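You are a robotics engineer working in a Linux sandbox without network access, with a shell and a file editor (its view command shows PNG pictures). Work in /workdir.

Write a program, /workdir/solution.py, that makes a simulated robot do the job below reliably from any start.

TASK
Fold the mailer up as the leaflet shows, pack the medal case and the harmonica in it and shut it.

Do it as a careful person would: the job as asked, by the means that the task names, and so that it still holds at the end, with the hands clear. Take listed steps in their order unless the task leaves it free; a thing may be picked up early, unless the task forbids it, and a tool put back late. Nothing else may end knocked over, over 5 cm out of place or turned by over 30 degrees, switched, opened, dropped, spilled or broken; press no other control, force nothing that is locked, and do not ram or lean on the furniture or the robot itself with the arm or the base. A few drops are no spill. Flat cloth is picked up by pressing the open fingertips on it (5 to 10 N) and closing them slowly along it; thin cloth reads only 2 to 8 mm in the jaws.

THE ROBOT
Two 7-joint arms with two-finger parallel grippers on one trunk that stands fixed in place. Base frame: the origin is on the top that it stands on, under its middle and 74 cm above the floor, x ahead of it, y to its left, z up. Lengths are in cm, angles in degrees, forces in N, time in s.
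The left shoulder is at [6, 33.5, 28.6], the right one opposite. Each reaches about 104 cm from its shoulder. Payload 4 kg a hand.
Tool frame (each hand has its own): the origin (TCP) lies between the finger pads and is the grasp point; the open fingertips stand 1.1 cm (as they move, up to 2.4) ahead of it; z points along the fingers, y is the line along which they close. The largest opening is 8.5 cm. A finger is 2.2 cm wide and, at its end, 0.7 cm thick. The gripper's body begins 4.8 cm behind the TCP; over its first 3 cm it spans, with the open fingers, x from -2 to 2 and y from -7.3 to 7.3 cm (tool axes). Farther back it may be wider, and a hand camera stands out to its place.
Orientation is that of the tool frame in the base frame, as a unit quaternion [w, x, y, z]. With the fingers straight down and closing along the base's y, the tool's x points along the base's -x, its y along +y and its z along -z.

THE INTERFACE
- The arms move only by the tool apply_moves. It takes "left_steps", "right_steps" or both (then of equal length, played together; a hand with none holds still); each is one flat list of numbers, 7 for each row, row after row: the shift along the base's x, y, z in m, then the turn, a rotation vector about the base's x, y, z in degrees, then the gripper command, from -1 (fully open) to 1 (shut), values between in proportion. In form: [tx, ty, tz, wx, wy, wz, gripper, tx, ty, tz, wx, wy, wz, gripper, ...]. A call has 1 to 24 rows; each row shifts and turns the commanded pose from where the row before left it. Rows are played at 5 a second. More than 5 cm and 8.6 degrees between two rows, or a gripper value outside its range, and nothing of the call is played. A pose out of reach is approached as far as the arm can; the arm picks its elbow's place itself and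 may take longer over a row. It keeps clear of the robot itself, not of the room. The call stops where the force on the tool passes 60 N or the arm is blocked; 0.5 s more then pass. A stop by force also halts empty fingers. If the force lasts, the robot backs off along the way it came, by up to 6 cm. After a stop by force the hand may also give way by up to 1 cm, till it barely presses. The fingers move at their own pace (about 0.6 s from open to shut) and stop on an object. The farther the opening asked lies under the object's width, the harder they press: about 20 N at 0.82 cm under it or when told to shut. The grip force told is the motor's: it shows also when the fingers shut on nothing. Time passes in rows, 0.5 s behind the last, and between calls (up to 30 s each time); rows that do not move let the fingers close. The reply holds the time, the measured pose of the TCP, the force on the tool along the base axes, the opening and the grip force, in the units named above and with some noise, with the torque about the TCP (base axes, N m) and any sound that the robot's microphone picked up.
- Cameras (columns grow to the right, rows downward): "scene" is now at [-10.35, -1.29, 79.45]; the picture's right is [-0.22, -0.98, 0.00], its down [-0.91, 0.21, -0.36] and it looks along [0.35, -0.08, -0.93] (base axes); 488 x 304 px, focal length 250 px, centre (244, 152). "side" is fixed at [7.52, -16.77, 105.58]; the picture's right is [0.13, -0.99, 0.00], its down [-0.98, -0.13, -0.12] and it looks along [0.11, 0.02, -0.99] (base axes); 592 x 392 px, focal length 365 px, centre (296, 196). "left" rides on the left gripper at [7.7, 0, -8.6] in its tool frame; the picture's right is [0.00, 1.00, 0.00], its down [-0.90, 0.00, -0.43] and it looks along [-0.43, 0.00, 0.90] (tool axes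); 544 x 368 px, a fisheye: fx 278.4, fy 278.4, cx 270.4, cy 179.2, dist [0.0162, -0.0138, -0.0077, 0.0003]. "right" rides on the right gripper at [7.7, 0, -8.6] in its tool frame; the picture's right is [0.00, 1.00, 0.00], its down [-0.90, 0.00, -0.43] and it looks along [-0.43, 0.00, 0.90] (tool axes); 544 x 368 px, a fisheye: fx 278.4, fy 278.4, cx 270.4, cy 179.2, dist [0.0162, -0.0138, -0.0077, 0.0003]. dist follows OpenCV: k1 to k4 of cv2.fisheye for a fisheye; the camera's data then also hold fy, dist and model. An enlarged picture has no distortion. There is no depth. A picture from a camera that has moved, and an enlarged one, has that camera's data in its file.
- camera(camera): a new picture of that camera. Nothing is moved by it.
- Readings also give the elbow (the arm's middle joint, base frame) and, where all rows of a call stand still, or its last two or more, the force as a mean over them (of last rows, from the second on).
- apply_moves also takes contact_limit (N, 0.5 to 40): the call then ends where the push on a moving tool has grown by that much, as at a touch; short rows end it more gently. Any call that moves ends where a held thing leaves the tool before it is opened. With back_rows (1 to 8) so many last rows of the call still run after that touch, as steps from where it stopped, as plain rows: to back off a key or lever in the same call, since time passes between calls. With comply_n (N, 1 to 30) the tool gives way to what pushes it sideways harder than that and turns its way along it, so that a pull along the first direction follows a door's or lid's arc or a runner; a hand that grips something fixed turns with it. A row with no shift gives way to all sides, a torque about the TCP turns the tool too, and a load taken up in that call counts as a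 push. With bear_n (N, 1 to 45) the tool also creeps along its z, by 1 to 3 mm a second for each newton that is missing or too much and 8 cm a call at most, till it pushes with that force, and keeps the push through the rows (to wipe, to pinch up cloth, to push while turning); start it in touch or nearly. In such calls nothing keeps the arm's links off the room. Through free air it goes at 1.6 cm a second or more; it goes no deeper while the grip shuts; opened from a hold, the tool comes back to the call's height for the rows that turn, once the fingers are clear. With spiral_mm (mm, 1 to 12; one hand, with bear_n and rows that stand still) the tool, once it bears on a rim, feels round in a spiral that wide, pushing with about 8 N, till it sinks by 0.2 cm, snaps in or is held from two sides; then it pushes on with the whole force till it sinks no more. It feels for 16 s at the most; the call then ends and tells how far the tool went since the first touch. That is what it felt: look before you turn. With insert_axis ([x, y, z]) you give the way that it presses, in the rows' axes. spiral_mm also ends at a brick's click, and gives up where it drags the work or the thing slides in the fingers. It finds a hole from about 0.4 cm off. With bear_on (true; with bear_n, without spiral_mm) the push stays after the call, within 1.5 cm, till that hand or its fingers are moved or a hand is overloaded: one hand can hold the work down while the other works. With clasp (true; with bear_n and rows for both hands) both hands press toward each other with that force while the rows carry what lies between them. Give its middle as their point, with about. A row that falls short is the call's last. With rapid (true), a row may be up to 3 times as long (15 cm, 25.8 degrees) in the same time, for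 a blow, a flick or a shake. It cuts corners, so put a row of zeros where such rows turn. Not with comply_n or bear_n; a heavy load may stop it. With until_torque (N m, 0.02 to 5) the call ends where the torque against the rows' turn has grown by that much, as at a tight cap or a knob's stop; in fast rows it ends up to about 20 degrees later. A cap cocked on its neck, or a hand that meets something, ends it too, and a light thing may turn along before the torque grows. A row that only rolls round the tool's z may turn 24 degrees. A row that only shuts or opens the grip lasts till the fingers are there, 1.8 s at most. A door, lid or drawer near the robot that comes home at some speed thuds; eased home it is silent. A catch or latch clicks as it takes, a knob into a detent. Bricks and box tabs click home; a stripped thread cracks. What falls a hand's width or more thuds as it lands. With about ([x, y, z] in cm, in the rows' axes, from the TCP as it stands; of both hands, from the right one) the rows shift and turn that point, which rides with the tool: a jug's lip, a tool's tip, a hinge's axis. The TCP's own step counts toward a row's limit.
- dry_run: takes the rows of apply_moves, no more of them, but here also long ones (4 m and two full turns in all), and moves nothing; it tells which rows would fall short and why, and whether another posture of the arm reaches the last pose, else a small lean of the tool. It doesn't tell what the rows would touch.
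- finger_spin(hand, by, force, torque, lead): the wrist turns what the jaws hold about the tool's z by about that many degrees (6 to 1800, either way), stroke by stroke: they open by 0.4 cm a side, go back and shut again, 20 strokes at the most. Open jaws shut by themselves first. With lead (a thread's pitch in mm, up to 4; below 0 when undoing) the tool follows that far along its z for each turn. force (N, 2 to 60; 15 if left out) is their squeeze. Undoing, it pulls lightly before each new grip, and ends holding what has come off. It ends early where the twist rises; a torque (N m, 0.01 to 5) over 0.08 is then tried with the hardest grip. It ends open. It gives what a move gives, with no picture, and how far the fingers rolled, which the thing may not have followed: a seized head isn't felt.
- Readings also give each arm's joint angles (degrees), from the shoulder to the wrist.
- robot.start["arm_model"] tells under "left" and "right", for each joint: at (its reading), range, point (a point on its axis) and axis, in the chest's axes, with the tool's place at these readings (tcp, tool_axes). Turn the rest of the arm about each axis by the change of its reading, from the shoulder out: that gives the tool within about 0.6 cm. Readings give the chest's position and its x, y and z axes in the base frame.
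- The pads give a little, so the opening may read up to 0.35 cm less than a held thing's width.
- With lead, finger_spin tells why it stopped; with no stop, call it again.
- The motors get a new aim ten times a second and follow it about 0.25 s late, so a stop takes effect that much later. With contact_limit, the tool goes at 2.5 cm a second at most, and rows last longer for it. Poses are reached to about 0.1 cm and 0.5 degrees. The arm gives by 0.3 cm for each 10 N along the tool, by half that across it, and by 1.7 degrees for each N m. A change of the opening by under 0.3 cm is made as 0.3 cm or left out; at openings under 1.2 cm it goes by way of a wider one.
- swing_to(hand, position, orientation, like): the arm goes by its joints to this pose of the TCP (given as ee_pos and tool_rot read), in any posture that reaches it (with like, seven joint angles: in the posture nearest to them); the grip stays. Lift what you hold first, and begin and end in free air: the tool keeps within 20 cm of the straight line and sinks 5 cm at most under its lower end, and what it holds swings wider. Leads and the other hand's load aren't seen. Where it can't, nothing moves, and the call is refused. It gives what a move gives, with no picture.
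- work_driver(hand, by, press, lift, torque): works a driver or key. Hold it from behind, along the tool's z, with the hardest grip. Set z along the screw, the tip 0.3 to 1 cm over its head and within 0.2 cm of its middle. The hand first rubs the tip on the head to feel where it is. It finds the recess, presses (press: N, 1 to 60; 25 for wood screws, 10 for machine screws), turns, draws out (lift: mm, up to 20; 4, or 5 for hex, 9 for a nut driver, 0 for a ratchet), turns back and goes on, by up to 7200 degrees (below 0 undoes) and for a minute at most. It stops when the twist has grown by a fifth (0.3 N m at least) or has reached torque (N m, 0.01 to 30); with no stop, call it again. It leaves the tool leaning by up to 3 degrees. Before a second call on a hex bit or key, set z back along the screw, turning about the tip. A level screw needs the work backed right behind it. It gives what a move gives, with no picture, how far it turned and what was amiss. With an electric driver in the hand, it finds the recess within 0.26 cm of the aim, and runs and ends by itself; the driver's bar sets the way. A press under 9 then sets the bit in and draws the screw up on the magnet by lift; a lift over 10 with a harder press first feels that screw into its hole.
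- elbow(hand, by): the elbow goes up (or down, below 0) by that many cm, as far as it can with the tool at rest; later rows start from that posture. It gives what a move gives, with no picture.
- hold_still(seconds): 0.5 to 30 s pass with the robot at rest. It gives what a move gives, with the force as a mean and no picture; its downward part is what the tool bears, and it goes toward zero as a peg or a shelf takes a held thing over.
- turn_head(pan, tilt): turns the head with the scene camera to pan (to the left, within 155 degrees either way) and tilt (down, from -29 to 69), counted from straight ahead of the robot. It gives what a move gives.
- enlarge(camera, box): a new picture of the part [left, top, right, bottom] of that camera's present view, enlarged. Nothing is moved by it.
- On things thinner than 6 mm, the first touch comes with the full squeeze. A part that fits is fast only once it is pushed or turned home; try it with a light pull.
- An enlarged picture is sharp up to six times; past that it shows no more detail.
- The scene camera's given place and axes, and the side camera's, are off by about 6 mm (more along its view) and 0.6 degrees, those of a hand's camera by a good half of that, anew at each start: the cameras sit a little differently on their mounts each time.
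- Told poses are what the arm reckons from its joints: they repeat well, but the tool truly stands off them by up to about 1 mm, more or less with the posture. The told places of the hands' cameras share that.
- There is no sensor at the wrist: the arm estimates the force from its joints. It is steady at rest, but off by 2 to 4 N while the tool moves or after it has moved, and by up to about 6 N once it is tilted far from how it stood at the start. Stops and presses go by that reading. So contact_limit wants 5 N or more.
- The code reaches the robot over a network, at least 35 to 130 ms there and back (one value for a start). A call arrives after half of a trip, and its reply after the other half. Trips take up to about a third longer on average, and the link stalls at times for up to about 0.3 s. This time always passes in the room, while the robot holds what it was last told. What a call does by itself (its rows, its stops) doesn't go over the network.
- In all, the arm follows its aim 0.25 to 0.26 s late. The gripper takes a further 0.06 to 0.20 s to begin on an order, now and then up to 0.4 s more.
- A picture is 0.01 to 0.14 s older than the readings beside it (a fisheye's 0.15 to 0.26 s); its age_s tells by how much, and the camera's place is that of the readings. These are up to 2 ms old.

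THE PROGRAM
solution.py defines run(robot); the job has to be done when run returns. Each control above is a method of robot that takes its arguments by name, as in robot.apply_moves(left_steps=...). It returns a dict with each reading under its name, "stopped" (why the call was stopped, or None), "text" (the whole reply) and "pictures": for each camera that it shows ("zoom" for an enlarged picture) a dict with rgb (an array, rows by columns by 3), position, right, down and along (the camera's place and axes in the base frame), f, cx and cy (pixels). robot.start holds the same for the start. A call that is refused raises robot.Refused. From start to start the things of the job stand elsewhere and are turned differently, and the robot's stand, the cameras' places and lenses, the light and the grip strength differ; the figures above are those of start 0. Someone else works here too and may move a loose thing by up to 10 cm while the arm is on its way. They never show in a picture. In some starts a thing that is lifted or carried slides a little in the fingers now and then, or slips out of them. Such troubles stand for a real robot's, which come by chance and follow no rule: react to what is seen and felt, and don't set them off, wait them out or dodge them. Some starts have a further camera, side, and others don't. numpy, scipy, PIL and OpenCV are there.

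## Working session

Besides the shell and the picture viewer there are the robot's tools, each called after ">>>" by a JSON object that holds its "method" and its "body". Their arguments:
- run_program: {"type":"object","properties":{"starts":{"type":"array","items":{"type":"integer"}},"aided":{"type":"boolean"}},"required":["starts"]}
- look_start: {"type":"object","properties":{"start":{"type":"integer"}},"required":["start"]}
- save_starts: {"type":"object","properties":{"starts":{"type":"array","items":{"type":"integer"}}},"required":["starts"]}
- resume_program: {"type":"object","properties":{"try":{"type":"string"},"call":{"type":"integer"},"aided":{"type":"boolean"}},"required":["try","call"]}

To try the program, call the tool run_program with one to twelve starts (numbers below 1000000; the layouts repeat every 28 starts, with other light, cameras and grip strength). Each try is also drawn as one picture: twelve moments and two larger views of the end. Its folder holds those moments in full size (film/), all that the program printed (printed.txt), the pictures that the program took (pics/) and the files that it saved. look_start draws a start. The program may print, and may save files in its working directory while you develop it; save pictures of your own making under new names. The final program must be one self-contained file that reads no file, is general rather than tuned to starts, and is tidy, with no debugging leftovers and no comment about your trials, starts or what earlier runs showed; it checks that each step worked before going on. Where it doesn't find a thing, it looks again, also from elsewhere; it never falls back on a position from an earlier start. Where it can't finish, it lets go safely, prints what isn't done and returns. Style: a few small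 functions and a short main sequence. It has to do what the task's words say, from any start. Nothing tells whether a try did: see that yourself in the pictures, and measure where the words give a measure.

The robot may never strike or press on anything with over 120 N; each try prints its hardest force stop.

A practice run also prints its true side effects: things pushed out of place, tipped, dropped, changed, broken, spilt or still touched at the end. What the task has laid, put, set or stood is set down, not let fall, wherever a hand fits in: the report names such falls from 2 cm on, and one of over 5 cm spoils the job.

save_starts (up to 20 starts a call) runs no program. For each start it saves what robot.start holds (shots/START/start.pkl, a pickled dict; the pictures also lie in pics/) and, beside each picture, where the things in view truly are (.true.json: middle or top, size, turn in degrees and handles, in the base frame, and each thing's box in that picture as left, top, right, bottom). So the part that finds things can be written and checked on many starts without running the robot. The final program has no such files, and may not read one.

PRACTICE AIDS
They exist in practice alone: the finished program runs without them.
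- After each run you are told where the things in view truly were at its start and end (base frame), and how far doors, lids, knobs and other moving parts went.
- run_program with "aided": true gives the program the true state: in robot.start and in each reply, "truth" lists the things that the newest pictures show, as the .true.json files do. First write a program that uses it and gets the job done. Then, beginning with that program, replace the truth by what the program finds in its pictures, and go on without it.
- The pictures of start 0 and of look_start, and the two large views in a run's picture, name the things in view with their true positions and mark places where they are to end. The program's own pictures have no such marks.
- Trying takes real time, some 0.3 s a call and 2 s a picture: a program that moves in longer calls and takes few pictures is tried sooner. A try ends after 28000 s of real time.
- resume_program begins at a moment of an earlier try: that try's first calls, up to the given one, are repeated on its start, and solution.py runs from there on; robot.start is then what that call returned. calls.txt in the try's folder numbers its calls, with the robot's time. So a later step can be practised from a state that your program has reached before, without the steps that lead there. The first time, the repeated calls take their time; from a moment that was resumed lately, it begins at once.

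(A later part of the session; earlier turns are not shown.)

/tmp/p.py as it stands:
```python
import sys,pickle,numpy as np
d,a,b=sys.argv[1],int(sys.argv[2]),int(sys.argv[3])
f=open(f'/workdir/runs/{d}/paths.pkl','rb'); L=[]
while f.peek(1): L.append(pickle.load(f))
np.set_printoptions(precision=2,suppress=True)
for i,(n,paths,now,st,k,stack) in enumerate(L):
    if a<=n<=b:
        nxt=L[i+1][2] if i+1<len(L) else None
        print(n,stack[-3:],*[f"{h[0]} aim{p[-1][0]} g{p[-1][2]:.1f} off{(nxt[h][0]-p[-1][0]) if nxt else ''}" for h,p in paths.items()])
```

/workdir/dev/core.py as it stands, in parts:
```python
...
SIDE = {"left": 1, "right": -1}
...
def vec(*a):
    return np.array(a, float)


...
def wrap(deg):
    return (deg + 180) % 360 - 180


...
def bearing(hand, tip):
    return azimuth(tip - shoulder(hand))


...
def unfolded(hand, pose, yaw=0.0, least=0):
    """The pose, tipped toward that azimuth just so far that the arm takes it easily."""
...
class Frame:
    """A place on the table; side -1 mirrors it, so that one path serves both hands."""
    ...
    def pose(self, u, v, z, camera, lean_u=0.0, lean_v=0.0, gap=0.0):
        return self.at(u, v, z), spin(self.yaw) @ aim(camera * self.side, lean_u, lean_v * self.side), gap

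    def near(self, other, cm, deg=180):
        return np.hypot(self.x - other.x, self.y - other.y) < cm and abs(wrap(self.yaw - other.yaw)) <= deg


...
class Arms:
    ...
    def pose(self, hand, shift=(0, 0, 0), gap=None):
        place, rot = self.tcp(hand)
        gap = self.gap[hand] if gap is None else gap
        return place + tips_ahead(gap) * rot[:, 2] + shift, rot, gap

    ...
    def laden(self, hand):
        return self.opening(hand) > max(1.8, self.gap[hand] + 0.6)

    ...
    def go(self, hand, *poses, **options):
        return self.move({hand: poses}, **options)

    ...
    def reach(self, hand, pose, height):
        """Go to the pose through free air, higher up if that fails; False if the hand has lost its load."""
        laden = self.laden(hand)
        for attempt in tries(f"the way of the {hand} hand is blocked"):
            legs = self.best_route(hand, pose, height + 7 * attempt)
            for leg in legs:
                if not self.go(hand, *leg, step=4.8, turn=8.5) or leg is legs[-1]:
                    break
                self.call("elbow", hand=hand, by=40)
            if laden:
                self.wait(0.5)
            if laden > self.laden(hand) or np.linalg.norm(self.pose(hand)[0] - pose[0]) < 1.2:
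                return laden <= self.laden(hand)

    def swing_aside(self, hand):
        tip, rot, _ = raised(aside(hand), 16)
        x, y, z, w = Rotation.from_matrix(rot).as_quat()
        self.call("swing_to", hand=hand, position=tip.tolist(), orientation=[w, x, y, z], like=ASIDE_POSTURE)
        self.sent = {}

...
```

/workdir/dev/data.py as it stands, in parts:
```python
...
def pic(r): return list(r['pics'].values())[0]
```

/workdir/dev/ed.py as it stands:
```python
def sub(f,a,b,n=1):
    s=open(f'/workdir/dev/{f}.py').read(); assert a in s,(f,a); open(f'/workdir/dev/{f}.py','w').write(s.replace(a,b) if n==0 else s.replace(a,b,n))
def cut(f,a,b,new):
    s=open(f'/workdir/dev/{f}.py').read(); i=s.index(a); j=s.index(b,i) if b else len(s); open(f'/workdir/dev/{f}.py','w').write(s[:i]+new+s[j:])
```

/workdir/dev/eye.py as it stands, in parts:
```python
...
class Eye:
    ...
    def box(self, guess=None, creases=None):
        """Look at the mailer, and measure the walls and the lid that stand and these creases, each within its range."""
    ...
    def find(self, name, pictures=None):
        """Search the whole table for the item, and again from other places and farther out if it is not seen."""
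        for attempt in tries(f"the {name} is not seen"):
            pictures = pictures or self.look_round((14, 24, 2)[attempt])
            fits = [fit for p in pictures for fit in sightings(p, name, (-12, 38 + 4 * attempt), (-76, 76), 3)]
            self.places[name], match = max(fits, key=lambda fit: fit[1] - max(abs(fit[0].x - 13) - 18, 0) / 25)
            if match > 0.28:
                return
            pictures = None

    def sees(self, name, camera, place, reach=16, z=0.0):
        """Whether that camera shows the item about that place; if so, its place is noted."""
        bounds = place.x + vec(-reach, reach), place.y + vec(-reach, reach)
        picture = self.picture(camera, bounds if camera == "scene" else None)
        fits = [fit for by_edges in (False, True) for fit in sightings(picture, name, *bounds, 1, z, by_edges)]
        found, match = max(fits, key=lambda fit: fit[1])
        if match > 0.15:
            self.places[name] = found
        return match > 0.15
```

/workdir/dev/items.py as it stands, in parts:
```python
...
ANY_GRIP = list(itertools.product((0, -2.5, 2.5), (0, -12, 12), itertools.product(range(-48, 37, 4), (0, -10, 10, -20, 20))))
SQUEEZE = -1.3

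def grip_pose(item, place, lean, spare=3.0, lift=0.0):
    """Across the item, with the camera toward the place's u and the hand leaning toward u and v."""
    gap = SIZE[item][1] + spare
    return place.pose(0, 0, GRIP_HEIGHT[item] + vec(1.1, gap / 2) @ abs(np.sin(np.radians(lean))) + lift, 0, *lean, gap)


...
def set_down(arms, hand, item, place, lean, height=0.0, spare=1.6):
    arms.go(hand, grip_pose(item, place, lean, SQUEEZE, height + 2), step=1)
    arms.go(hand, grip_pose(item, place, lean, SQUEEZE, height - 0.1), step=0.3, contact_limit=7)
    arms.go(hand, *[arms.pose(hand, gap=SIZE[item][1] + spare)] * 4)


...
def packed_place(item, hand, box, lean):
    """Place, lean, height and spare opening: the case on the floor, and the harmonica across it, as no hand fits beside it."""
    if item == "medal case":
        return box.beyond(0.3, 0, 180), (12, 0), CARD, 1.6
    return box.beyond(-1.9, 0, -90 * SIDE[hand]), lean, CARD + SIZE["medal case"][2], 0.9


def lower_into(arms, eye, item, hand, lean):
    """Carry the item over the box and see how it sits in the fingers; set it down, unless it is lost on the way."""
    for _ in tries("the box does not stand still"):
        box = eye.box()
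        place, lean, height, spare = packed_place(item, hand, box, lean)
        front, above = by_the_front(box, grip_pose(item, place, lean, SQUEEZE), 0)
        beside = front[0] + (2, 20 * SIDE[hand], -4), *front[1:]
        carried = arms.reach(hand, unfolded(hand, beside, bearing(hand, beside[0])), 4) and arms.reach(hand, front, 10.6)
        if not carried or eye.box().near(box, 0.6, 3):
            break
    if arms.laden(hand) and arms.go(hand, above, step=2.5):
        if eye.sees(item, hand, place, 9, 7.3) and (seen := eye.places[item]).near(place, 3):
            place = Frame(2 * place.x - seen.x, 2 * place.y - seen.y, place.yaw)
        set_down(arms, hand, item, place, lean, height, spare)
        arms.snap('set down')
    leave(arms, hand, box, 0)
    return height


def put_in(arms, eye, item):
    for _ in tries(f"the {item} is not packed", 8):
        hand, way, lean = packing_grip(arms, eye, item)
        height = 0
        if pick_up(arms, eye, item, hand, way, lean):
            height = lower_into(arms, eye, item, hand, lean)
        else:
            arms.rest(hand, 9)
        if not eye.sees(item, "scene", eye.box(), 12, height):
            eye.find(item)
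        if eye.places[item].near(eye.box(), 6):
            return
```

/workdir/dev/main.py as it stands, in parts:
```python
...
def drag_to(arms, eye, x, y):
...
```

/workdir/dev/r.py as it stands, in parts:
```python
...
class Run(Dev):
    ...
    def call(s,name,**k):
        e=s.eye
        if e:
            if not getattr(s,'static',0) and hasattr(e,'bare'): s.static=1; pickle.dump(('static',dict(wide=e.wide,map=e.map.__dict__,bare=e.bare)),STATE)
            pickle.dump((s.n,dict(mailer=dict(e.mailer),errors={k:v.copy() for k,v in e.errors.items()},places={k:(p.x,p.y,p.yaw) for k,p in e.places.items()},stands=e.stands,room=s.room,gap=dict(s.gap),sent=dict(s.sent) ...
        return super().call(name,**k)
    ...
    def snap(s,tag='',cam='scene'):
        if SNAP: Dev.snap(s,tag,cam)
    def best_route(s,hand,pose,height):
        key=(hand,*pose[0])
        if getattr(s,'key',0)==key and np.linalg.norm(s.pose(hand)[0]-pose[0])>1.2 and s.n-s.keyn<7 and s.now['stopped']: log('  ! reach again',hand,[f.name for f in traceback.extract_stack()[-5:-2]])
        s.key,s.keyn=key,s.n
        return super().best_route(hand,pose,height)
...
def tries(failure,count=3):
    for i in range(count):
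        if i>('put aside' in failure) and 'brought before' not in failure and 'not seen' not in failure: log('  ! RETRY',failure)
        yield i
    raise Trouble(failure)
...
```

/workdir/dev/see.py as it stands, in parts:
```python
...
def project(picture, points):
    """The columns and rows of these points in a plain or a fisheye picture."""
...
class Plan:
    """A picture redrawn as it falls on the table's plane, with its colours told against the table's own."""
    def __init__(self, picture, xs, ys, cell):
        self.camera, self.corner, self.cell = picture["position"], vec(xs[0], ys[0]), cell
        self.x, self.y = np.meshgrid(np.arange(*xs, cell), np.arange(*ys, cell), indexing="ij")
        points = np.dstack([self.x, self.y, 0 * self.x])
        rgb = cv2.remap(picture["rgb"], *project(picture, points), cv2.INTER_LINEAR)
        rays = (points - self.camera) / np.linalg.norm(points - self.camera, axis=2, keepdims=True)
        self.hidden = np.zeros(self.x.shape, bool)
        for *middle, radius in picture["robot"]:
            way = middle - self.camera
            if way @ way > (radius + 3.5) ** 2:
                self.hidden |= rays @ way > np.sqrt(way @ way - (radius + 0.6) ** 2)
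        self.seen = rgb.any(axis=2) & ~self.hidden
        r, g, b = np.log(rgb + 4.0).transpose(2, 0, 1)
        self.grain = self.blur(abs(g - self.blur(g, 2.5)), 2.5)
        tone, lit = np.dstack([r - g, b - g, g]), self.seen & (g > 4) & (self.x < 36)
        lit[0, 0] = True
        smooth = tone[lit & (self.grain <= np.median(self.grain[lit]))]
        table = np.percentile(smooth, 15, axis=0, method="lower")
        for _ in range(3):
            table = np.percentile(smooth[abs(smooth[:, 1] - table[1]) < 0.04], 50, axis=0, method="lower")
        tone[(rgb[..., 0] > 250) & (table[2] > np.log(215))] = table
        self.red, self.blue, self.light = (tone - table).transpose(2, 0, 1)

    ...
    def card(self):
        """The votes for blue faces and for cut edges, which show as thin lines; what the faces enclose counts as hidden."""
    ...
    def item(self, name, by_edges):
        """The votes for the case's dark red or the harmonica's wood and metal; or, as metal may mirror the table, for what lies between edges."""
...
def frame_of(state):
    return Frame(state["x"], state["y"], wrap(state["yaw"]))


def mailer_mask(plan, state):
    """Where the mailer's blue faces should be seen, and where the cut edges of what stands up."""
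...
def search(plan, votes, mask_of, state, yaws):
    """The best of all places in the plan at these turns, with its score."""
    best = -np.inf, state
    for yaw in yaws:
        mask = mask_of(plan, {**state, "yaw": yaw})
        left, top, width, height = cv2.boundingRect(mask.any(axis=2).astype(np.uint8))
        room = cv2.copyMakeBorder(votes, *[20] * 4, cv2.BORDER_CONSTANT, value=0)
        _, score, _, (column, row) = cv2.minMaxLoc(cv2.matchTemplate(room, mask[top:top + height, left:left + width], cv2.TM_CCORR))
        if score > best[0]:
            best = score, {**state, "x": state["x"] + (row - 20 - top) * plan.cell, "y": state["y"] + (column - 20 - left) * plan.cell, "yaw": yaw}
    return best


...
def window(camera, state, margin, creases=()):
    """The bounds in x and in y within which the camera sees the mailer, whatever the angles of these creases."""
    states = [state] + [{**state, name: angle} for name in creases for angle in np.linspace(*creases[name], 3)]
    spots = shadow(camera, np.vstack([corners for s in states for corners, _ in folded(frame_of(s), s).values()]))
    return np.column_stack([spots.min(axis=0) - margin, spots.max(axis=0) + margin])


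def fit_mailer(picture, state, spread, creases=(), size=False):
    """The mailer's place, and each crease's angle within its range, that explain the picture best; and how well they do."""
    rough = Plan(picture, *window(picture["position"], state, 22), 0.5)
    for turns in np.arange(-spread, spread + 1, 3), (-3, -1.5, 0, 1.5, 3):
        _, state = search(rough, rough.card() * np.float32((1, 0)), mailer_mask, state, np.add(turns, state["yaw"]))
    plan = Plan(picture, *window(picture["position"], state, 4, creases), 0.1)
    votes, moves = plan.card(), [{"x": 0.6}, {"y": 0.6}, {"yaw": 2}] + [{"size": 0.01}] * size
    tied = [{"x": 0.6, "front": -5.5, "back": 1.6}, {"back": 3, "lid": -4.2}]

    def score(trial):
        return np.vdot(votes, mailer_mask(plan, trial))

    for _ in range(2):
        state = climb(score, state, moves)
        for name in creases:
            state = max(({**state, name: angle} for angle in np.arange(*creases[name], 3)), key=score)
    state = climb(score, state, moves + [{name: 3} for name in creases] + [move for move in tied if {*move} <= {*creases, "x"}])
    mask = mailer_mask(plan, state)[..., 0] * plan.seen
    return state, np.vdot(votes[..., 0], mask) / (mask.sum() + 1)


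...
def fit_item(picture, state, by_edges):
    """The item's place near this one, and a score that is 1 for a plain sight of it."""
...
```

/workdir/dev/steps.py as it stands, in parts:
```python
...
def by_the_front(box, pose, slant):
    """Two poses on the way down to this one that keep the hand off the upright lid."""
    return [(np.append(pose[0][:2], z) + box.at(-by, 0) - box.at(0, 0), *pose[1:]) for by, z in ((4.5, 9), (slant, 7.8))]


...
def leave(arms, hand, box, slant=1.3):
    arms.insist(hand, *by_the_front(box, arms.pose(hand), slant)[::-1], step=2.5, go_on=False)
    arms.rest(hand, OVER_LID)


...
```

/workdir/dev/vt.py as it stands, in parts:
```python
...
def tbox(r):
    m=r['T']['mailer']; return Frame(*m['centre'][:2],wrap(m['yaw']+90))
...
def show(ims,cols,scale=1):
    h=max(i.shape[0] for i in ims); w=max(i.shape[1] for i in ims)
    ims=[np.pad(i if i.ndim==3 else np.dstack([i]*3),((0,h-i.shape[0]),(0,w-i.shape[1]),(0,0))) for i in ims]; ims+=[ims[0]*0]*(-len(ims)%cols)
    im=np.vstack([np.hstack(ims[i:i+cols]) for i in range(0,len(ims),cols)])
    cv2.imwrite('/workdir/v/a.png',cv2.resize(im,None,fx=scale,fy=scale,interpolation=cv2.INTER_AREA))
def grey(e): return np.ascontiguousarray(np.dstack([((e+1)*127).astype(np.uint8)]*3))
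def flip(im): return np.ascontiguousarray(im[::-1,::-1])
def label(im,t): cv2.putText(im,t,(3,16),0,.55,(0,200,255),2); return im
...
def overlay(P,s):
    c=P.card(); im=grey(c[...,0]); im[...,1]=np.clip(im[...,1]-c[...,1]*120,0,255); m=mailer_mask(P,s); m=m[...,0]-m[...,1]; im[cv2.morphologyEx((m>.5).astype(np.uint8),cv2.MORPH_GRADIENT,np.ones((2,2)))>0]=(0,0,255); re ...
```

```bash
cd /workdir; tail -22 runs/129_start151/log.txt | cut -c1-260; echo; tail -12 runs/129_start179/log.txt | cut -c1-260; echo; tail -28 runs/129_start186/log.txt | cut -c1-260
```

```text
#88 t175 EYE drag_to x1 (13.2,-11.4,7.1) err(0.10,0.04,0.1)
#101 t210 EYE drag_to x1 (3.0,-7.1,10.1) err(0.20,0.09,0.1)
#112 t234 EYE! drag_to x1 (1.6,-6.3,10.0) err(0.29,0.05,-0.0)
#113 t234 drag_to LBE=1 LDW=1 RBE=1 RDW=1 box=(1.3,-6.4,10.0,0)
#114 t234 EYE! hold_down x1 (1.6,-6.3,10.0) err(0.29,0.05,-0.0)
#119 t249 EYE! hold_down x1 (1.6,-6.3,10.0) err(0.29,0.05,-0.0)
#125 t266 EYE! stand_lid_up x1 (1.6,-6.4,10.0) err(0.29,0.02,-0.0) tuck=11/18
#130 t278 EYE! hold_down x1 (1.6,-6.4,10.0) err(0.29,0.02,-0.0)
#136 t293 EYE! hold_down x1 (1.6,-6.4,10.0) err(0.29,-0.02,-0.0)
#147 t333 EYE! stand_lid_up x1 (1.6,-6.3,9.6) err(0.45,0.13,-0.4) back=44/39
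#152 t350 EYE! drag_to x1 (1.6,-6.3,9.8) err(0.27,0.09,-0.2)
#157 t=369 l[2.6, 12.4, 0.4] F[1, 0, 8] g7.0 j75,36,-25,141,38,17,127 sw16 e13,9,63 stopped in row 9 (left hand): the force on the tool passed its limit at 60 N (the readings are from after the stop); the
#163 t381 EYE! drag_to x2 (5.0,-7.2,6.0) err(0.29,0.05,-0.0)
#171 t=409 l[20.8, 32.6, 12.1] F[1, -2, 0] g6.9 j-32,92,-129,135,41,113,176 sw122 e41,57,28 left hand OOR: row 19 (row 19: the arm would meet the robot's body; short by 1.6 cm and 3.0 degrees)
  ! RETRY the way of the left hand is blocked
#172 t=410 l[20.7, 32.6, 19.0] F[0, 0, -1] g6.9 j-30,88,-134,124,30,117,176 sw124 e41,56,30 left hand OOR: row 3 (row 3: joint 6, 7 at its end (1 is at the shoulder); short by 0.6 cm and 5.0 degrees)
  ! RETRY the way of the left hand is blocked
#173 t=411 l[20.5, 32.5, 20.3] F[0, 0, -1] g6.9 j-31,87,-134,122,29,117,175 sw123 e41,56,31 left hand OOR: row 1 (row 1: joint 6, 7 at its end (1 is at the shoulder); short by 2.4 cm and 3.0 degrees)
Trouble: the way of the left hand is blocked ['run', 'do_job', 'g', 'stand_lid_up', 'g', 'drag_to', 'rest', 'reach', 'tries']
#174 t=412 l[20.8, 32.5, 20.8] F[0, 0, -1] g8.5 j-31,87,-134,122,29,117,175 sw123 e41,56,31
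#175 t=413 l[20.8, 32.3, 21.2] F[0, -1, -1] g8.5 j-30,87,-134,122,28,117,175 sw123 e41,56,31 left hand OOR: row 2 (row 2: joint 6, 7 at its end (1 is at the shoulder); short by 0.6 cm and 0.0 degrees)
#179 t421 let go BW=35 TF=19 box=(9.3,-7.4,1.0,0)

#441 t1132 EYE build_side x1 (21.7,-2.6,-14.7) err(0.08,0.17,0.3) left front ear=92/88
#454 t1173 EYE build_side x1 (21.6,-2.8,-14.6) err(0.11,0.10,0.4) left inner=27/24
#487 t=1229 l[23.5, 5.7, 8.6] F[0, -1, 0] g0.0 j42,20,-27,131,34,30,98 sw11 e17,24,68 heard: click, click
#491 t1238 build_side BW=91 FW=91 LBE=90 LFE=90 LIW=97 LOW=90 LWT=82 D=-1 RIW=92 RDW=0 RWT=88 TF=17 box=(21.6,-2.8,-15.0,0)
#501 t1257 EYE! build_sides x1 (21.6,0.0,-1.0) err(0.27,0.14,-1.0)
#502 t1257 build_sides BW=90 D=0 RIW=93 RWT=86 box=(21.3,-0.1,0.0,0)
#504 t1257 packing_grip 
#509 t1267 SEES right True meda (28.2,-44.1,120) err(0.11,-0.02,-0.5) z1.0 tilt0
#514 t1274 EYE! lower_into x1 (21.5,0.0,-1.1) err(0.24,0.14,-1.1)
Trouble: the mailer is not seen ['run', 'do_job', 'g', 'put_in', 'lower_into', 'box', 'box', 'tries']
#531 t=1338 r[17.3, 0.1, 6.8] F[0, -1, 2] g5.2 j72,27,-14,125,35,33,64 sw8 e12,-15,66 stopped in row 7 (right hand): touch's line, as far along as the tool got
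#535 t1345 let go FW=90 meda=(17.9,0.0,4.6,180.0,61)

#243 t=615 r[24.8, -5.3, 8.7] F[-2, 0, 0] g0.0 j45,20,-21,129,30,29,105 sw9 e17,-23,68 heard: click, click
#247 t624 build_side FW=88 LFE=-8 LWT=1 D=7 RBE=90 RFE=90 RIW=98 ROW=90 RWT=81 box=(22.7,3.5,15.0,0)
#263 t661 hold_wall RWT=83 box=(21.4,-2.9,-15.0,0) rF[0,-5,28]g0.9
#277 t708 EYE build_side x1 (21.6,-2.9,-14.7) err(0.13,-0.13,0.3) left back ear=101/97
#290 t751 EYE build_side x1 (21.6,-2.9,-14.9) err(0.12,-0.09,0.1) left front ear=94/90
#303 t788 EYE build_side x1 (21.6,-3.1,-15.0) err(0.12,-0.14,0.0) left inner=23/22
#335 t=844 l[23.6, 5.6, 8.7] F[-1, 1, -2] g0.0 j41,20,-28,131,36,30,96 sw11 e17,24,68 heard: click, click
#339 t852 build_side BW=89 FW=91 LBE=90 LFE=90 LIW=98 LDW=-1 LOW=90 LWT=82 D=5 RIW=97 TF=0 box=(21.5,-2.9,-15.0,0)
#350 t872 build_sides D=7 RIW=96 box=(21.4,0.0,-1.0,0)
#352 t872 packing_grip 
#357 t882 SEES right True meda (17.6,-58.2,0) err(0.10,-0.11,0.0) z1.0 tilt0
#371 t906 EYE! lower_into x1 (21.6,-0.1,-0.8) err(0.23,-0.15,0.2)
#374 t911 SEES right True meda (22.2,-0.4,-0) err(0.30,-0.31,0.5) z8.7 tilt4
#383 t929 SEES scene True meda (21.7,-0.1,-1) err(0.11,-0.09,-0.0) z1.3 tilt0
#385 t929 put_in meda=(21.6,0.0,1.3,-1.0,0)
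#387 t929 packing_grip 
#392 t944 SEES left True harm (15.0,59.3,148) err(-0.67,0.22,0.0) z1.0 tilt0
#398 t=956 l[22.1, 42.7, 10.2] F[0, 0, 0] g1.4 j0,12,37,138,-9,42,-18 sw-8 e15,34,70 heard: thud stopped in row 15 (left hand): the held thing left the tool; the commanded pose is now the measured one
  ! stretch left 24.3
#405 t966 SEES scene False harm (15.0,59.3,148) err(-7.77,16.12,52.0) z1.0 tilt0
#420 t998 FIND harm (22.9,43.4,100) err(0.10,0.24,3.5) z1.0 tilt0
  ! RETRY the harmonica is not packed
#423 t998 packing_grip harm=(22.8,43.2,1.0,96.0,0)
#428 t1016 SEES left True harm (22.6,43.6,96) err(-0.18,0.37,0.0) z1.0 tilt0
  ! stretch left 23.1
#443 t1047 SEES scene False harm (22.6,43.6,96) err(-1.28,7.27,-65.0) z1.4 tilt90
Trouble: the harmonica is not seen ['run', 'do_job', 'g', 'put_in', 'find', 'find', 'tries']
#497 t1175 let go harm=(23.9,36.3,1.4,-19.0,90)
```

View /workdir/runs/129_start179/film.png

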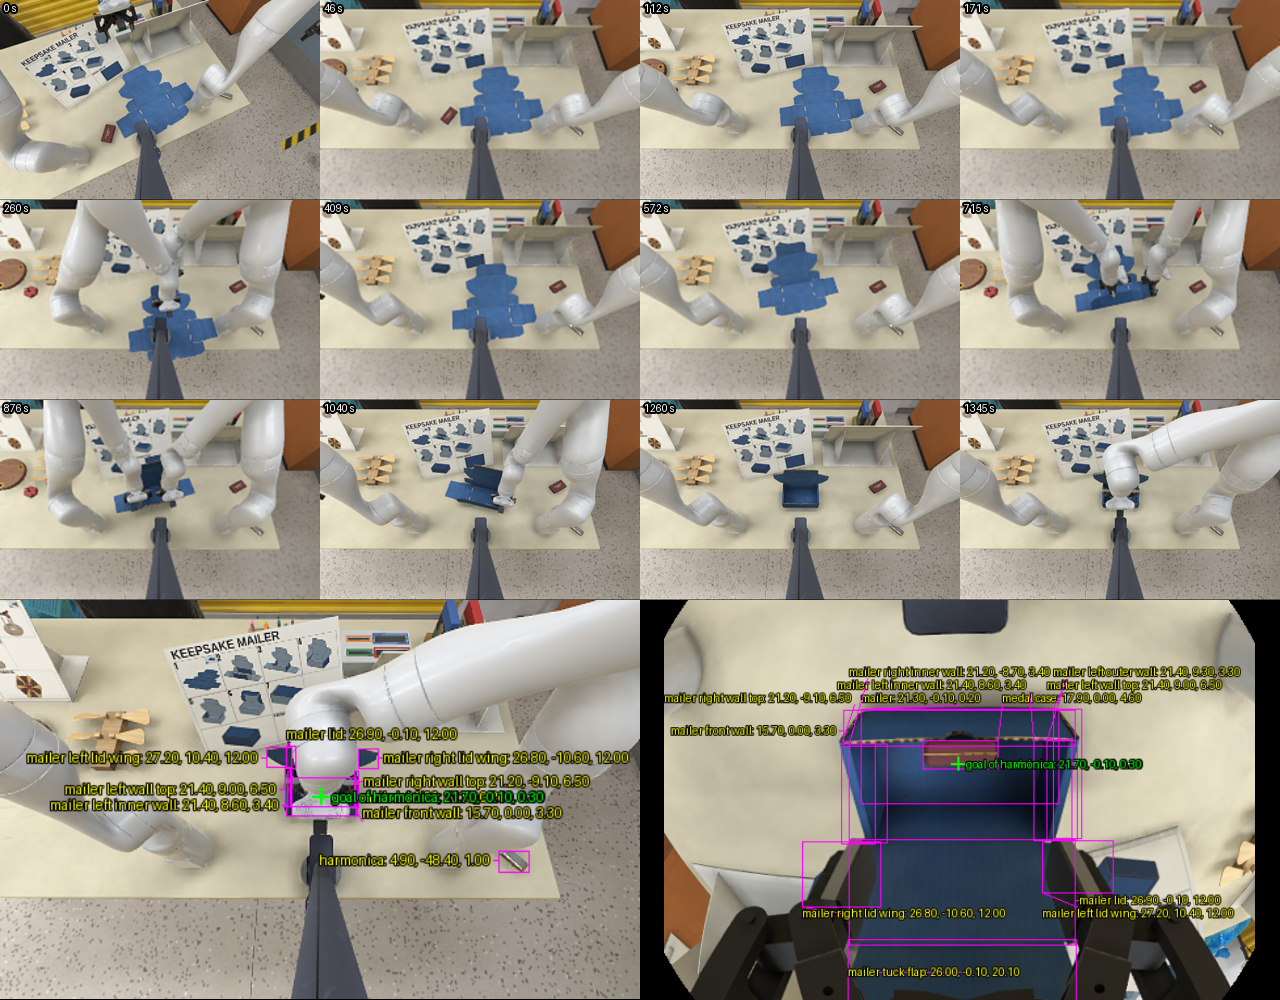

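```bash
cd /workdir; cat dev/data.py; cat > /tmp/g1.py <<'E'
exec(open('/workdir/dev/vt.py').read())
import pickle
def load(n):
    f=open(f'/workdir/runs/{n}/rec.pkl','rb'); R=[]
    try:
        while f.peek(1): R.append(pickle.load(f))
    except Exception: pass
    return R
if __name__=='__main__':
  ims=[]
  for r in load('129_start179'):
    if 'mailer' in r and r['n']>=514:
        p=pic(r); s,m=fit_mailer(p,r['mailer'],30,{k:r['mailer'][k]+vec(-9,10) for k in('front','back','lid')})
        P=Plan(p,*window(p['position'],r['mailer'],4),0.1); mk=mailer_mask(P,r['mailer'])[...,0]
        print(r['n'],r['tag'][-3:],{k:round(s[k],1) for k in('x','y','yaw','front','back','lid')},round(m,2),'vis',(mk*P.seen).sum()/mk.sum())
        if len(ims)<6: ims+=[cv2.resize(p['rgb'][...,::-1],(400,300)),cv2.resize(overlay(P,s),(400,300))]
  show(ims,4)
E
python3 /tmp/g1.py; sed -n '428,445p' runs/129_start186/calls.txt | cut -c1-200
```

```text
import pickle,glob
def stream(p):
    f=open(p,'rb')
    while 1:
        try: yield pickle.load(f)
        except EOFError: return
def recs(pat): 
    for d in sorted(glob.glob('/workdir/runs/'+pat)): yield d.split('/')[-1],list(stream(d+'/rec.pkl'))
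def pic(r): return list(r['pics'].values())[0]
514 ['lower_into', 'box', 'box'] {'x': 21.5, 'y': 0.0, 'yaw': np.float64(-1.1), 'front': np.float64(89.6), 'back': np.float64(91.1), 'lid': np.float64(-0.8)} 0.94 vis 1.0
524 ['lower_into', 'box', 'box'] {'x': 53.2, 'y': 5.7, 'yaw': np.float64(-73.6), 'front': np.float64(129.4), 'back': np.float64(121.8), 'lid': np.float64(-26.6)} 0.82 vis 0.058946498
525 ['lower_into', 'box', 'box'] {'x': 26.8, 'y': 13.9, 'yaw': np.float64(-34.4), 'front': np.float64(160.1), 'back': np.float64(120.9), 'lid': np.float64(-26.1)} 0.48 vis 0.8019991
526 ['lower_into', 'box', 'box'] {'x': 30.7, 'y': -0.1, 'yaw': np.float64(-55.1), 'front': np.float64(145.8), 'back': np.float64(110.5), 'lid': np.float64(5.3)} 0.7 vis 0.7401032
527 ['lower_into', 'box', 'box'] {'x': 66.2, 'y': 42.6, 'yaw': np.float64(-22.4), 'front': np.float64(128.3), 'back': np.float64(134.5), 'lid': np.float64(-12.1)} 0.81 vis 0.7401032
528 ['lower_into', 'box', 'box'] {'x': 46.4, 'y': 25.9, 'yaw': np.float64(-29.2), 'front': np.float64(110.2), 'back': np.float64(123.0), 'lid': np.float64(-7.5)} -0.42 vis 1.0
428 1015.6 s camera
429 1017.1 s apply_moves
430 1018.7 s apply_moves
431 1020.3 s apply_moves
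432 1021.7 s apply_moves
433 1021.8 s enlarge
434 1028.6 s apply_moves
435 1029.5 s elbow
436 1030.7 s apply_moves
437 1031.8 s hold_still
438 1036.8 s apply_moves
439 1040.3 s apply_moves
440 1044.1 s elbow
441 1046.7 s apply_moves
442 1046.8 s enlarge
443 1049.1 s enlarge
444 1049.8 s camera
445 1055.2 s apply_moves
```

View /workdir/v/a.png

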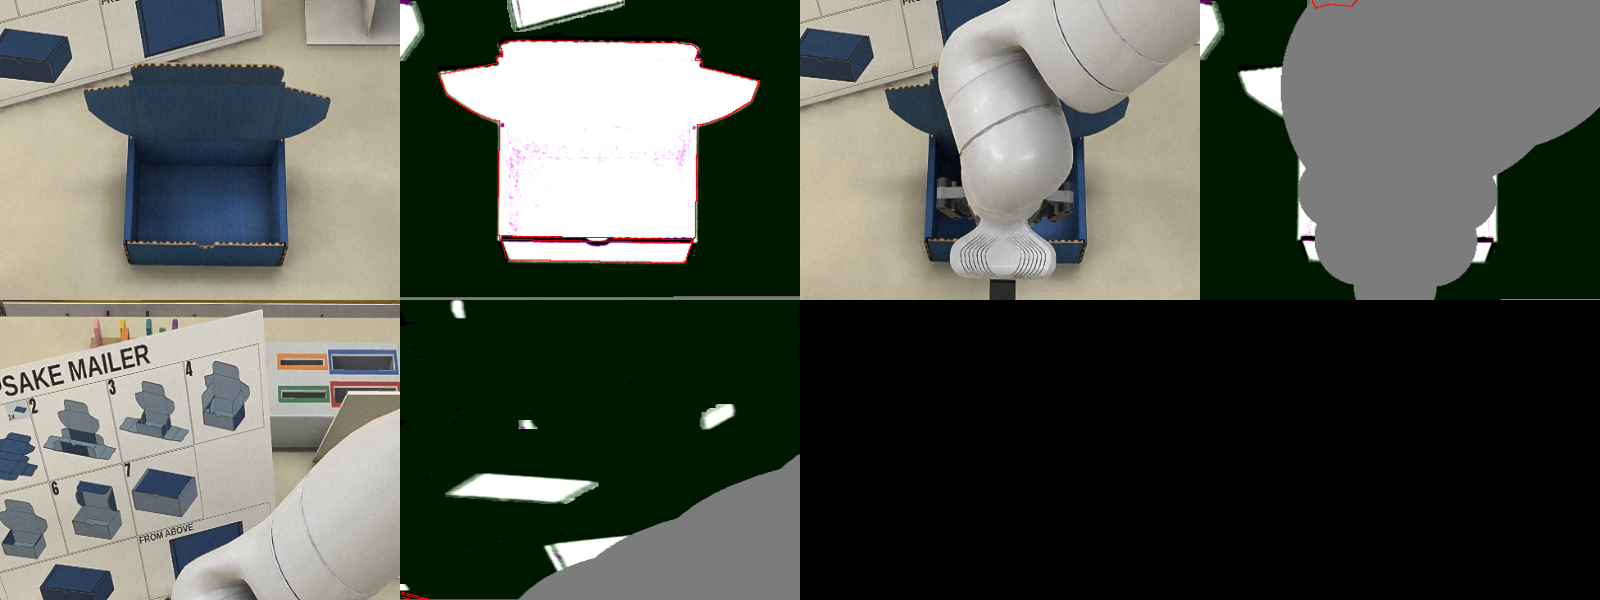

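```bash
cd /workdir; grep -l "RETRY the box does not stand" runs/*/log.txt; grep -c "RETRY the mailer cannot be held" runs/1[012]*/log.txt | grep -v ":0"; cat > /tmp/g2.py <<'E'
exec(open('/tmp/g1.py').read().split("if __name__")[0])
ims=[]
for r in load('129_start186'):
    if 'mailer' in r and 427<=r['n']<=462:
        p=pic(r); t=r['T']['harmonica']; c=t['centre']
        print(r['n'],r['tag'][-3:],list(r['pics']),c,t['tilt'],r['now']['left_finger_gap'],r['now']['left_gripper_force'],end=' ')
        P=Plan(p,c[0]+vec(-14,14),c[1]+vec(-14,14),.12)
        if P.seen.mean()<.4: print(); continue
        s=dict(name='harmonica',x=c[0],y=c[1],yaw=t['yaw'],z=0)
        print([round(float(fit_item(p,s,e)[1]),2) for e in(0,1)])
        rgb=cv2.remap(p['rgb'],*project(p,np.dstack([P.x,P.y,0*P.x])),cv2.INTER_LINEAR)
        ims+=[label(flip(rgb[...,::-1]),str(r['n'])),flip(grey(P.item('harmonica',False)[...,0])),flip(grey(P.item('harmonica',True)[...,0]))]
show(ims,6)
E
python3 /tmp/g2.py; python3 /tmp/p.py 129_start186 428 440 | cut -c1-220
```

```text
428 ['pick_up', 'sees', 'sees'] ['left'] [22.8, 43.2, 1.0] 0 5.7 0.0 [0.83, 0.47]
433 ['lower_into', 'box', 'box'] ['scene'] [22.7, 43.3, 4.2] 0 2.66 24.1 
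442 ['put_in', 'box', 'box'] ['scene'] [23.9, 36.3, 1.4] 90 1.44 0.0 
443 ['put_in', 'sees', 'sees'] ['scene'] [23.9, 36.3, 1.4] 90 1.44 0.0 
444 ['find', 'find', 'look_round'] ['scene'] [23.9, 36.3, 1.4] 90 1.44 0.0 [0.09, 0.29]
448 ['find', 'find', 'look_round'] ['left'] [23.9, 36.3, 1.4] 90 0.0 19.4 [-0.9, 0.04]
451 ['find', 'find', 'look_round'] ['right'] [23.9, 36.3, 1.4] 90 0.0 19.1 
454 ['find', 'find', 'look_round'] ['left'] [23.9, 36.3, 1.4] 90 0.0 19.3 [-0.25, 0.01]
457 ['find', 'find', 'look_round'] ['right'] [23.9, 36.3, 1.4] 90 0.0 19.7 
458 ['find', 'find', 'look_round'] ['scene'] [23.9, 36.3, 1.4] 90 0.0 19.7 [0.09, 0.29]
459 ['find', 'find', 'look_round'] ['scene'] [23.9, 36.3, 1.4] 90 0.0 19.7 [0.09, 0.3]
428 ['put_in', 'pick_up', 'go'] l aim[22.62 43.57  3.55] g5.7 off[-0.02  0.02 -0.03]
429 ['put_in', 'pick_up', 'go'] l aim[22.62 43.57  1.05] g5.7 off[ 0.   -0.03  0.03]
430 ['put_in', 'pick_up', 'go'] l aim[22.62 43.57  1.05] g1.4 off[ 0.04  0.   -0.  ]
431 ['put_in', 'pick_up', 'go'] l aim[22.66 43.57  4.05] g1.4 off[ 0.02 -0.02  0.  ]
433 ['lower_into', 'reach', 'go'] l aim[24.   38.   10.19] g1.4 off[-0.04 -0.04  0.05]
435 ['lower_into', 'reach', 'go'] l aim[17.19 19.92  5.45] g1.4 off[ 5.59 14.73  4.75]
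437 ['leave', 'insist', 'go'] l aim[18.28 34.7   9.  ] g1.4 off[0.14 0.09 0.1 ]
438 ['rest', 'reach', 'go'] l aim[24.   38.   26.34] g1.4 off[-0.1  0.  -0.1]
440 ['rest', 'reach', 'go'] l aim[14. 68. 22.] g1.4 off[-0.07  0.04  0.08]
```

View /workdir/v/a.png

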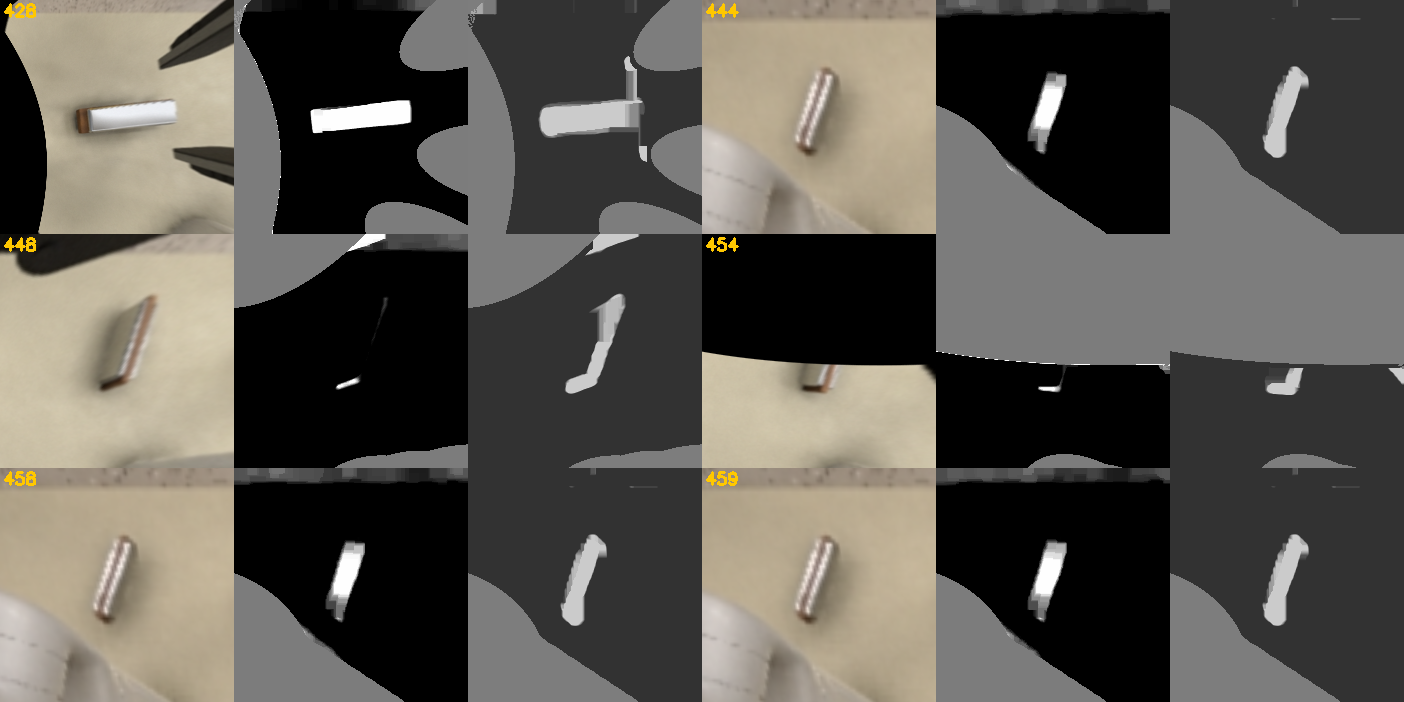

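```bash
cd /workdir; python3 - <<'E'
exec(open('/workdir/dev/ed.py').read())
# A
sub('see',"""        self.seen = rgb.any(axis=2) & ~self.hidden
""","""        self.outside = ~rgb.any(axis=2)
        self.seen = ~self.outside & ~self.hidden
""")
sub('see',"""cv2.BORDER_CONSTANT, value=0)""","""cv2.BORDER_CONSTANT, value=-0.2)""")
sub('see',"""    for turns in np.arange(-spread, spread + 1, 3), (-3, -1.5, 0, 1.5, 3):
        _, state = search(rough, rough.card() * np.float32((1, 0)), mailer_mask, state, np.add(turns, state["yaw"]))
""","""    faces = (rough.card() - np.float32(0.2) * rough.outside[..., None]) * np.float32((1, 0))
    for turns in np.arange(-spread, spread + 1, 3), (-3, -1.5, 0, 1.5, 3):
        _, state = search(rough, faces, mailer_mask, state, np.add(turns, state["yaw"]))
""")
cut('items','def lower_into','def put_in','''def bring_over(arms, eye, item, hand, lean):
    """Carry the item beside the box, look at that once more, and go over it; False if the item is lost on the way."""
    def way(box):
        place, tilt, *_ = packed_place(item, hand, box, lean)
        return by_the_front(box, grip_pose(item, place, tilt, SQUEEZE), 0)

    tip, rot, gap = way(eye.box())[0]
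    beside = tip + (2, 22 * SIDE[hand], -4)
    if arms.reach(hand, unfolded(hand, (beside, rot, gap), bearing(hand, beside)), 4):
        front, above = way(eye.box())
        return arms.reach(hand, front, 10.6) and arms.go(hand, above, step=2.5)


def lower_into(arms, eye, item, hand, lean):
    """See how the item sits in the fingers, and set it down in the box; the height of what it lies on."""
    over = bring_over(arms, eye, item, hand, lean)
    box, eye.places[item] = frame_of(eye.mailer), Frame(*arms.pose(hand)[0][:2], 0)
    place, lean, height, spare = packed_place(item, hand, box, lean)
    if over and arms.laden(hand):
        if eye.sees(item, hand, place, 9, 7.3) and (seen := eye.places[item]).near(place, 3):
            place = Frame(2 * place.x - seen.x, 2 * place.y - seen.y, place.yaw)
        set_down(arms, hand, item, place, lean, height, spare)
        arms.snap('set down')
    leave(arms, hand, box, 0)
    return height


''')
# C
sub('items',"SQUEEZE = -1.3","SQUEEZE = -1.7")
sub('core',"max(1.8, self.gap[hand] + 0.6)","max(1.5, self.gap[hand] + 0.5)")
cut('eye','            self.places[name], match = max(fits','    def sees','''            found, match = max(fits, key=lambda fit: fit[1] - max(abs(fit[0].x - 13) - 18, 0) / 25)
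            if match > 0.28:
                self.places[name] = found
            if match > 0.28 or name in self.places and self.sees(name, "scene", self.places[name], 13):
                return
            pictures = None

''')
# B
sub('core',"""        for attempt in tries(f"the way of the {hand} hand is blocked"):
            legs = self.best_route(hand, pose, height + 7 * attempt)
""","""        for attempt in tries(f"the way of the {hand} hand is blocked", 4):
            if attempt:
                self.call("elbow", hand=hand, by=40)
            if attempt == 3 and not laden and self.pose(hand)[0][2] > 15:
                self.swing_aside(hand)
            legs = self.best_route(hand, pose, height + 7 * min(attempt, 2))
""")
E
sed -n '/def find/,$p' dev/eye.py; cat > /tmp/g3.py <<'E'
exec(open('/tmp/g1.py').read().split("if __name__")[0])
import glob,os
ds=sorted(glob.glob('/workdir/runs/129*'))[int(sys.argv[1])::2]
for d in ds:
  n=os.path.basename(d); worst={}
  for r in load(n):
    if 'mailer' not in r or 'mailer' not in r['T'] or r['tag'][-1]!='box' and 'lid_is_down' not in r['tag']: continue
    p=pic(r); state=dict(r['mailer']); t=tbox(r)
    if not frame_of(state).near(t,15,30): continue
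    rough=Plan(p,*window(p['position'],state,22),.5); mk=mailer_mask(rough,state)[...,0]
    faces=(rough.card()-np.float32(.2)*rough.outside[...,None])*np.float32((1,0))
    vis=(mk*rough.seen).sum()/mk.sum(); who=[w for w in r['tag'] if w not in('box','angle','g')][-1]
    worst[who]=min(worst.get(who,1),round(float(vis),2))
    if vis<.6 or not frame_of(state).near(t,3):
        for turns in np.arange(-30,31,3),(-3,-1.5,0,1.5,3): _,state=search(rough,faces,mailer_mask,state,np.add(turns,state['yaw']))
        if not frame_of(state).near(t,1.5,4): print(n,r['n'],who,f'vis {vis:.2f}',np.round([state['x']-t.x,state['y']-t.y,wrap(state['yaw']-t.yaw)],1))
  print(n,{k:v for k,v in worst.items() if v<.6},flush=True)
E
(timeout 170 python3 /tmp/g3.py 0 > /tmp/o0 2>&1 & timeout 170 python3 /tmp/g3.py 1 > /tmp/o1 2>&1; wait); cat /tmp/o0 /tmp/o1
```

```text
    def find(self, name, pictures=None):
        """Search the whole table for the item, and again from other places and farther out if it is not seen."""
        for attempt in tries(f"the {name} is not seen"):
            pictures = pictures or self.look_round((14, 24, 2)[attempt])
            fits = [fit for p in pictures for fit in sightings(p, name, (-12, 38 + 4 * attempt), (-76, 76), 3)]
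            found, match = max(fits, key=lambda fit: fit[1] - max(abs(fit[0].x - 13) - 18, 0) / 25)
            if match > 0.28:
                self.places[name] = found
            if match > 0.28 or name in self.places and self.sees(name, "scene", self.places[name], 13):
                return
            pictures = None

    def sees(self, name, camera, place, reach=16, z=0.0):
        """Whether that camera shows the item about that place; if so, its place is noted."""
        bounds = place.x + vec(-reach, reach), place.y + vec(-reach, reach)
        picture = self.picture(camera, bounds if camera == "scene" else None)
        fits = [fit for by_edges in (False, True) for fit in sightings(picture, name, *bounds, 1, z, by_edges)]
        found, match = max(fits, key=lambda fit: fit[1])
        if match > 0.15:
            self.places[name] = found
        return match > 0.15
129_start142 {'hold_down': 0.5, 'stand_lid_up': 0.5, 'lower_into': 0.07, 'lid_is_down': 0.57}
129_start149 {'hold_down': 0.54, 'stand_lid_up': 0.54, 'bring_by_front_wall': 0.48, 'build_sides': 0.59, 'lower_into': 0.07, 'lid_is_down': 0.57}
129_start152 {'lower_into': 0.04, 'lid_is_down': 0.57}
129_start154 {'hold_down': 0.53, 'stand_lid_up': 0.53, 'lower_into': 0.05, 'lid_is_down': 0.58}
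129_start160 {'hold_down': 0.58, 'lower_into': 0.04, 'lid_is_down': 0.55}
129_start182 {'hold_down': 0.52, 'stand_lid_up': 0.52, 'lower_into': 0.04, 'lid_is_down': 0.59}
129_start148 {'lower_into': 0.05, 'lid_is_down': 0.57}
129_start151 {'hold_down': 0.51, 'stand_lid_up': 0.51}
129_start153 {'hold_down': 0.5, 'stand_lid_up': 0.5, 'lower_into': 0.06, 'lid_is_down': 0.57}
129_start158 {'hold_down': 0.58, 'lower_into': 0.04, 'lid_is_down': 0.55}
129_start179 {'hold_down': 0.5, 'stand_lid_up': 0.5, 'lower_into': 0.05}
129_start186 {'hold_down': 0.57, 'lower_into': 0.05}
```

```bash
cd /workdir; sed -n '152,175p' runs/129_start151/calls.txt | cut -c1-100 | tr '\n' ';'; cat > dev/x.py <<'E'
RESUME=('129_start151',152); Run.quiet=False
def do_job(arms,eye):
    drag_to(arms, eye, min(arms.room - 33 + 44 / 3, 11), -7)
E
dev/mk model see eye items steps lid main fin r x
```

```text
152 350.6 s enlarge;153 359.7 s apply_moves;154 360.6 s elbow;155 365.2 s apply_moves;156 366.9 s apply_moves;157 369.2 s apply_moves;158 371.2 s apply_moves;159 375.5 s apply_moves;160 376.4 s elbow;161 381.4 s apply_moves;162 381.5 s enlarge;163 384.5 s enlarge;164 393.3 s apply_moves;165 394.2 s elbow;166 398.7 s apply_moves;167 400.5 s apply_moves;168 402.7 s apply_moves;169 403.6 s apply_moves;170 404.3 s apply_moves;171 408.8 s apply_moves;172 410.1 s apply_moves;173 410.9 s apply_moves;174 412.3 s apply_moves;175 413.3 s apply_moves;
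```

>>> {"method": "resume_program", "body": {"try": "129_start151", "call": 152, "aided": true}}

```text
start 151: the program ran to its end; ended at 417 s after 29 calls; force stops 0; side effects: none; picture: runs/130_start151/film.png
truly, at the start (base frame, cm): mailer middle [13.1, -11.4, 0.2], turned -83.0 degrees; medal case middle [10.9, 16.7, 1.0], turned -35.0 degrees; mailer inside top [13.5, -11.4, 0.3], turned -83.0 degrees; harmonica middle [4.9, -48.4, 1.0], turned 44.0 degrees; mailer tuck flap middle [38.6, -8.2, 0.2], turned to -0.0 degrees (shut 90.0, open 0.0); dock leaflet middle [51.8, -35.1, 13.3], turned 90.0 degrees; mailer leaflet middle [47.2, 14.9, 13.3], turned -75.0 degrees; mailer left lid wing middle [29.1, 1.2, 0.2], turned to 0.0 degrees (shut 90.0, open 0.0); mailer lid middle [30.4, -9.2, 0.2], turned to -0.0 degrees (shut 90.0, open 0.0); mailer back wall middle [21.8, -10.3, 0.2], turned to -0.0 degrees (shut 90.0, open 0.0); mailer right lid wing middle [31.7, -19.7, 0.2], turned to 0.0 degrees (shut 90.0, open 0.0); mailer left back ear middle [20.2, 1.1, 0.2], turned to 0.0 degrees (shut 90.0, open 0.0); desktop drive middle [74.0, -46.0, 8.4], turned 180.0 degrees; desktop drive middle [74.0, -39.0, 8.4], turned 0.0 degrees; mailer right back ear middle [23.1, -21.7, 0.2], turned to 0.0 degrees (shut 90.0, open 0.0); mailer left outer wall middle [11.5, 1.0, 0.2], turned to -0.0 degrees (shut 90.0, open 0.0)
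truly, at the end (base frame, cm): mailer middle [10.6, -7.4, 0.2], turned -84.0 degrees; medal case middle [27.9, -43.9, 1.0], turned -60.0 degrees; mailer inside top [11.0, -7.4, 0.3], turned -84.0 degrees; harmonica middle [4.9, -48.4, 1.0], turned 44.0 degrees; fan vane middle [31.5, 68.7, 3.0], turned 90.0 degrees; fan vane middle [31.5, 56.3, 3.0], turned -90.0 degrees; fan vane middle [38.5, 68.7, 3.0], turned 90.0 degrees; vane holder middle [38.5, 62.5, 1.3], turned -90.0 degrees; fan vane middle [38.5, 56.3, 3.0], turned -90.0 degrees; fan vane middle [45.5, 68.7, 3.0], turned 90.0 degrees; fan vane middle [45.5, 56.3, 3.0], turned -90.0 degrees
truly, parts that move: mailer tuck flap turns from 90 (shut) to 0 (open) degrees: -0 at the start, -0 to 44 on the way, 19.1 at the end; mailer left lid wing turns from 90 (shut) to 0 (open) degrees: 0 at the start, 0 to 0.9 on the way, 0.8 at the end; mailer lid turns from 90 (shut) to 0 (open) degrees: -0 at the start, -0.6 to 12.5 on the way, -0.6 at the end; mailer back wall turns from 90 (shut) to 0 (open) degrees: -0 at the start, -0.1 to 77.3 on the way, 34.5 at the end; mailer right lid wing turns from 90 (shut) to 0 (open) degrees: 0 at the start, 0 to 1 on the way, 0.9 at the end; mailer left back ear turns from 90 (shut) to 0 (open) degrees: 0 at the start, 0 to 1 on the way, 0.9 at the end; mailer right back ear turns from 90 (shut) to 0 (open) degrees: 0 at the start, 0 to 1.1 on the way, 1 at the end; mailer left outer wall turns from 90 (shut) to 0 (open) degrees: -0 at the start, -0.1 to 0.2 on the way, 0.1 at the end
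```

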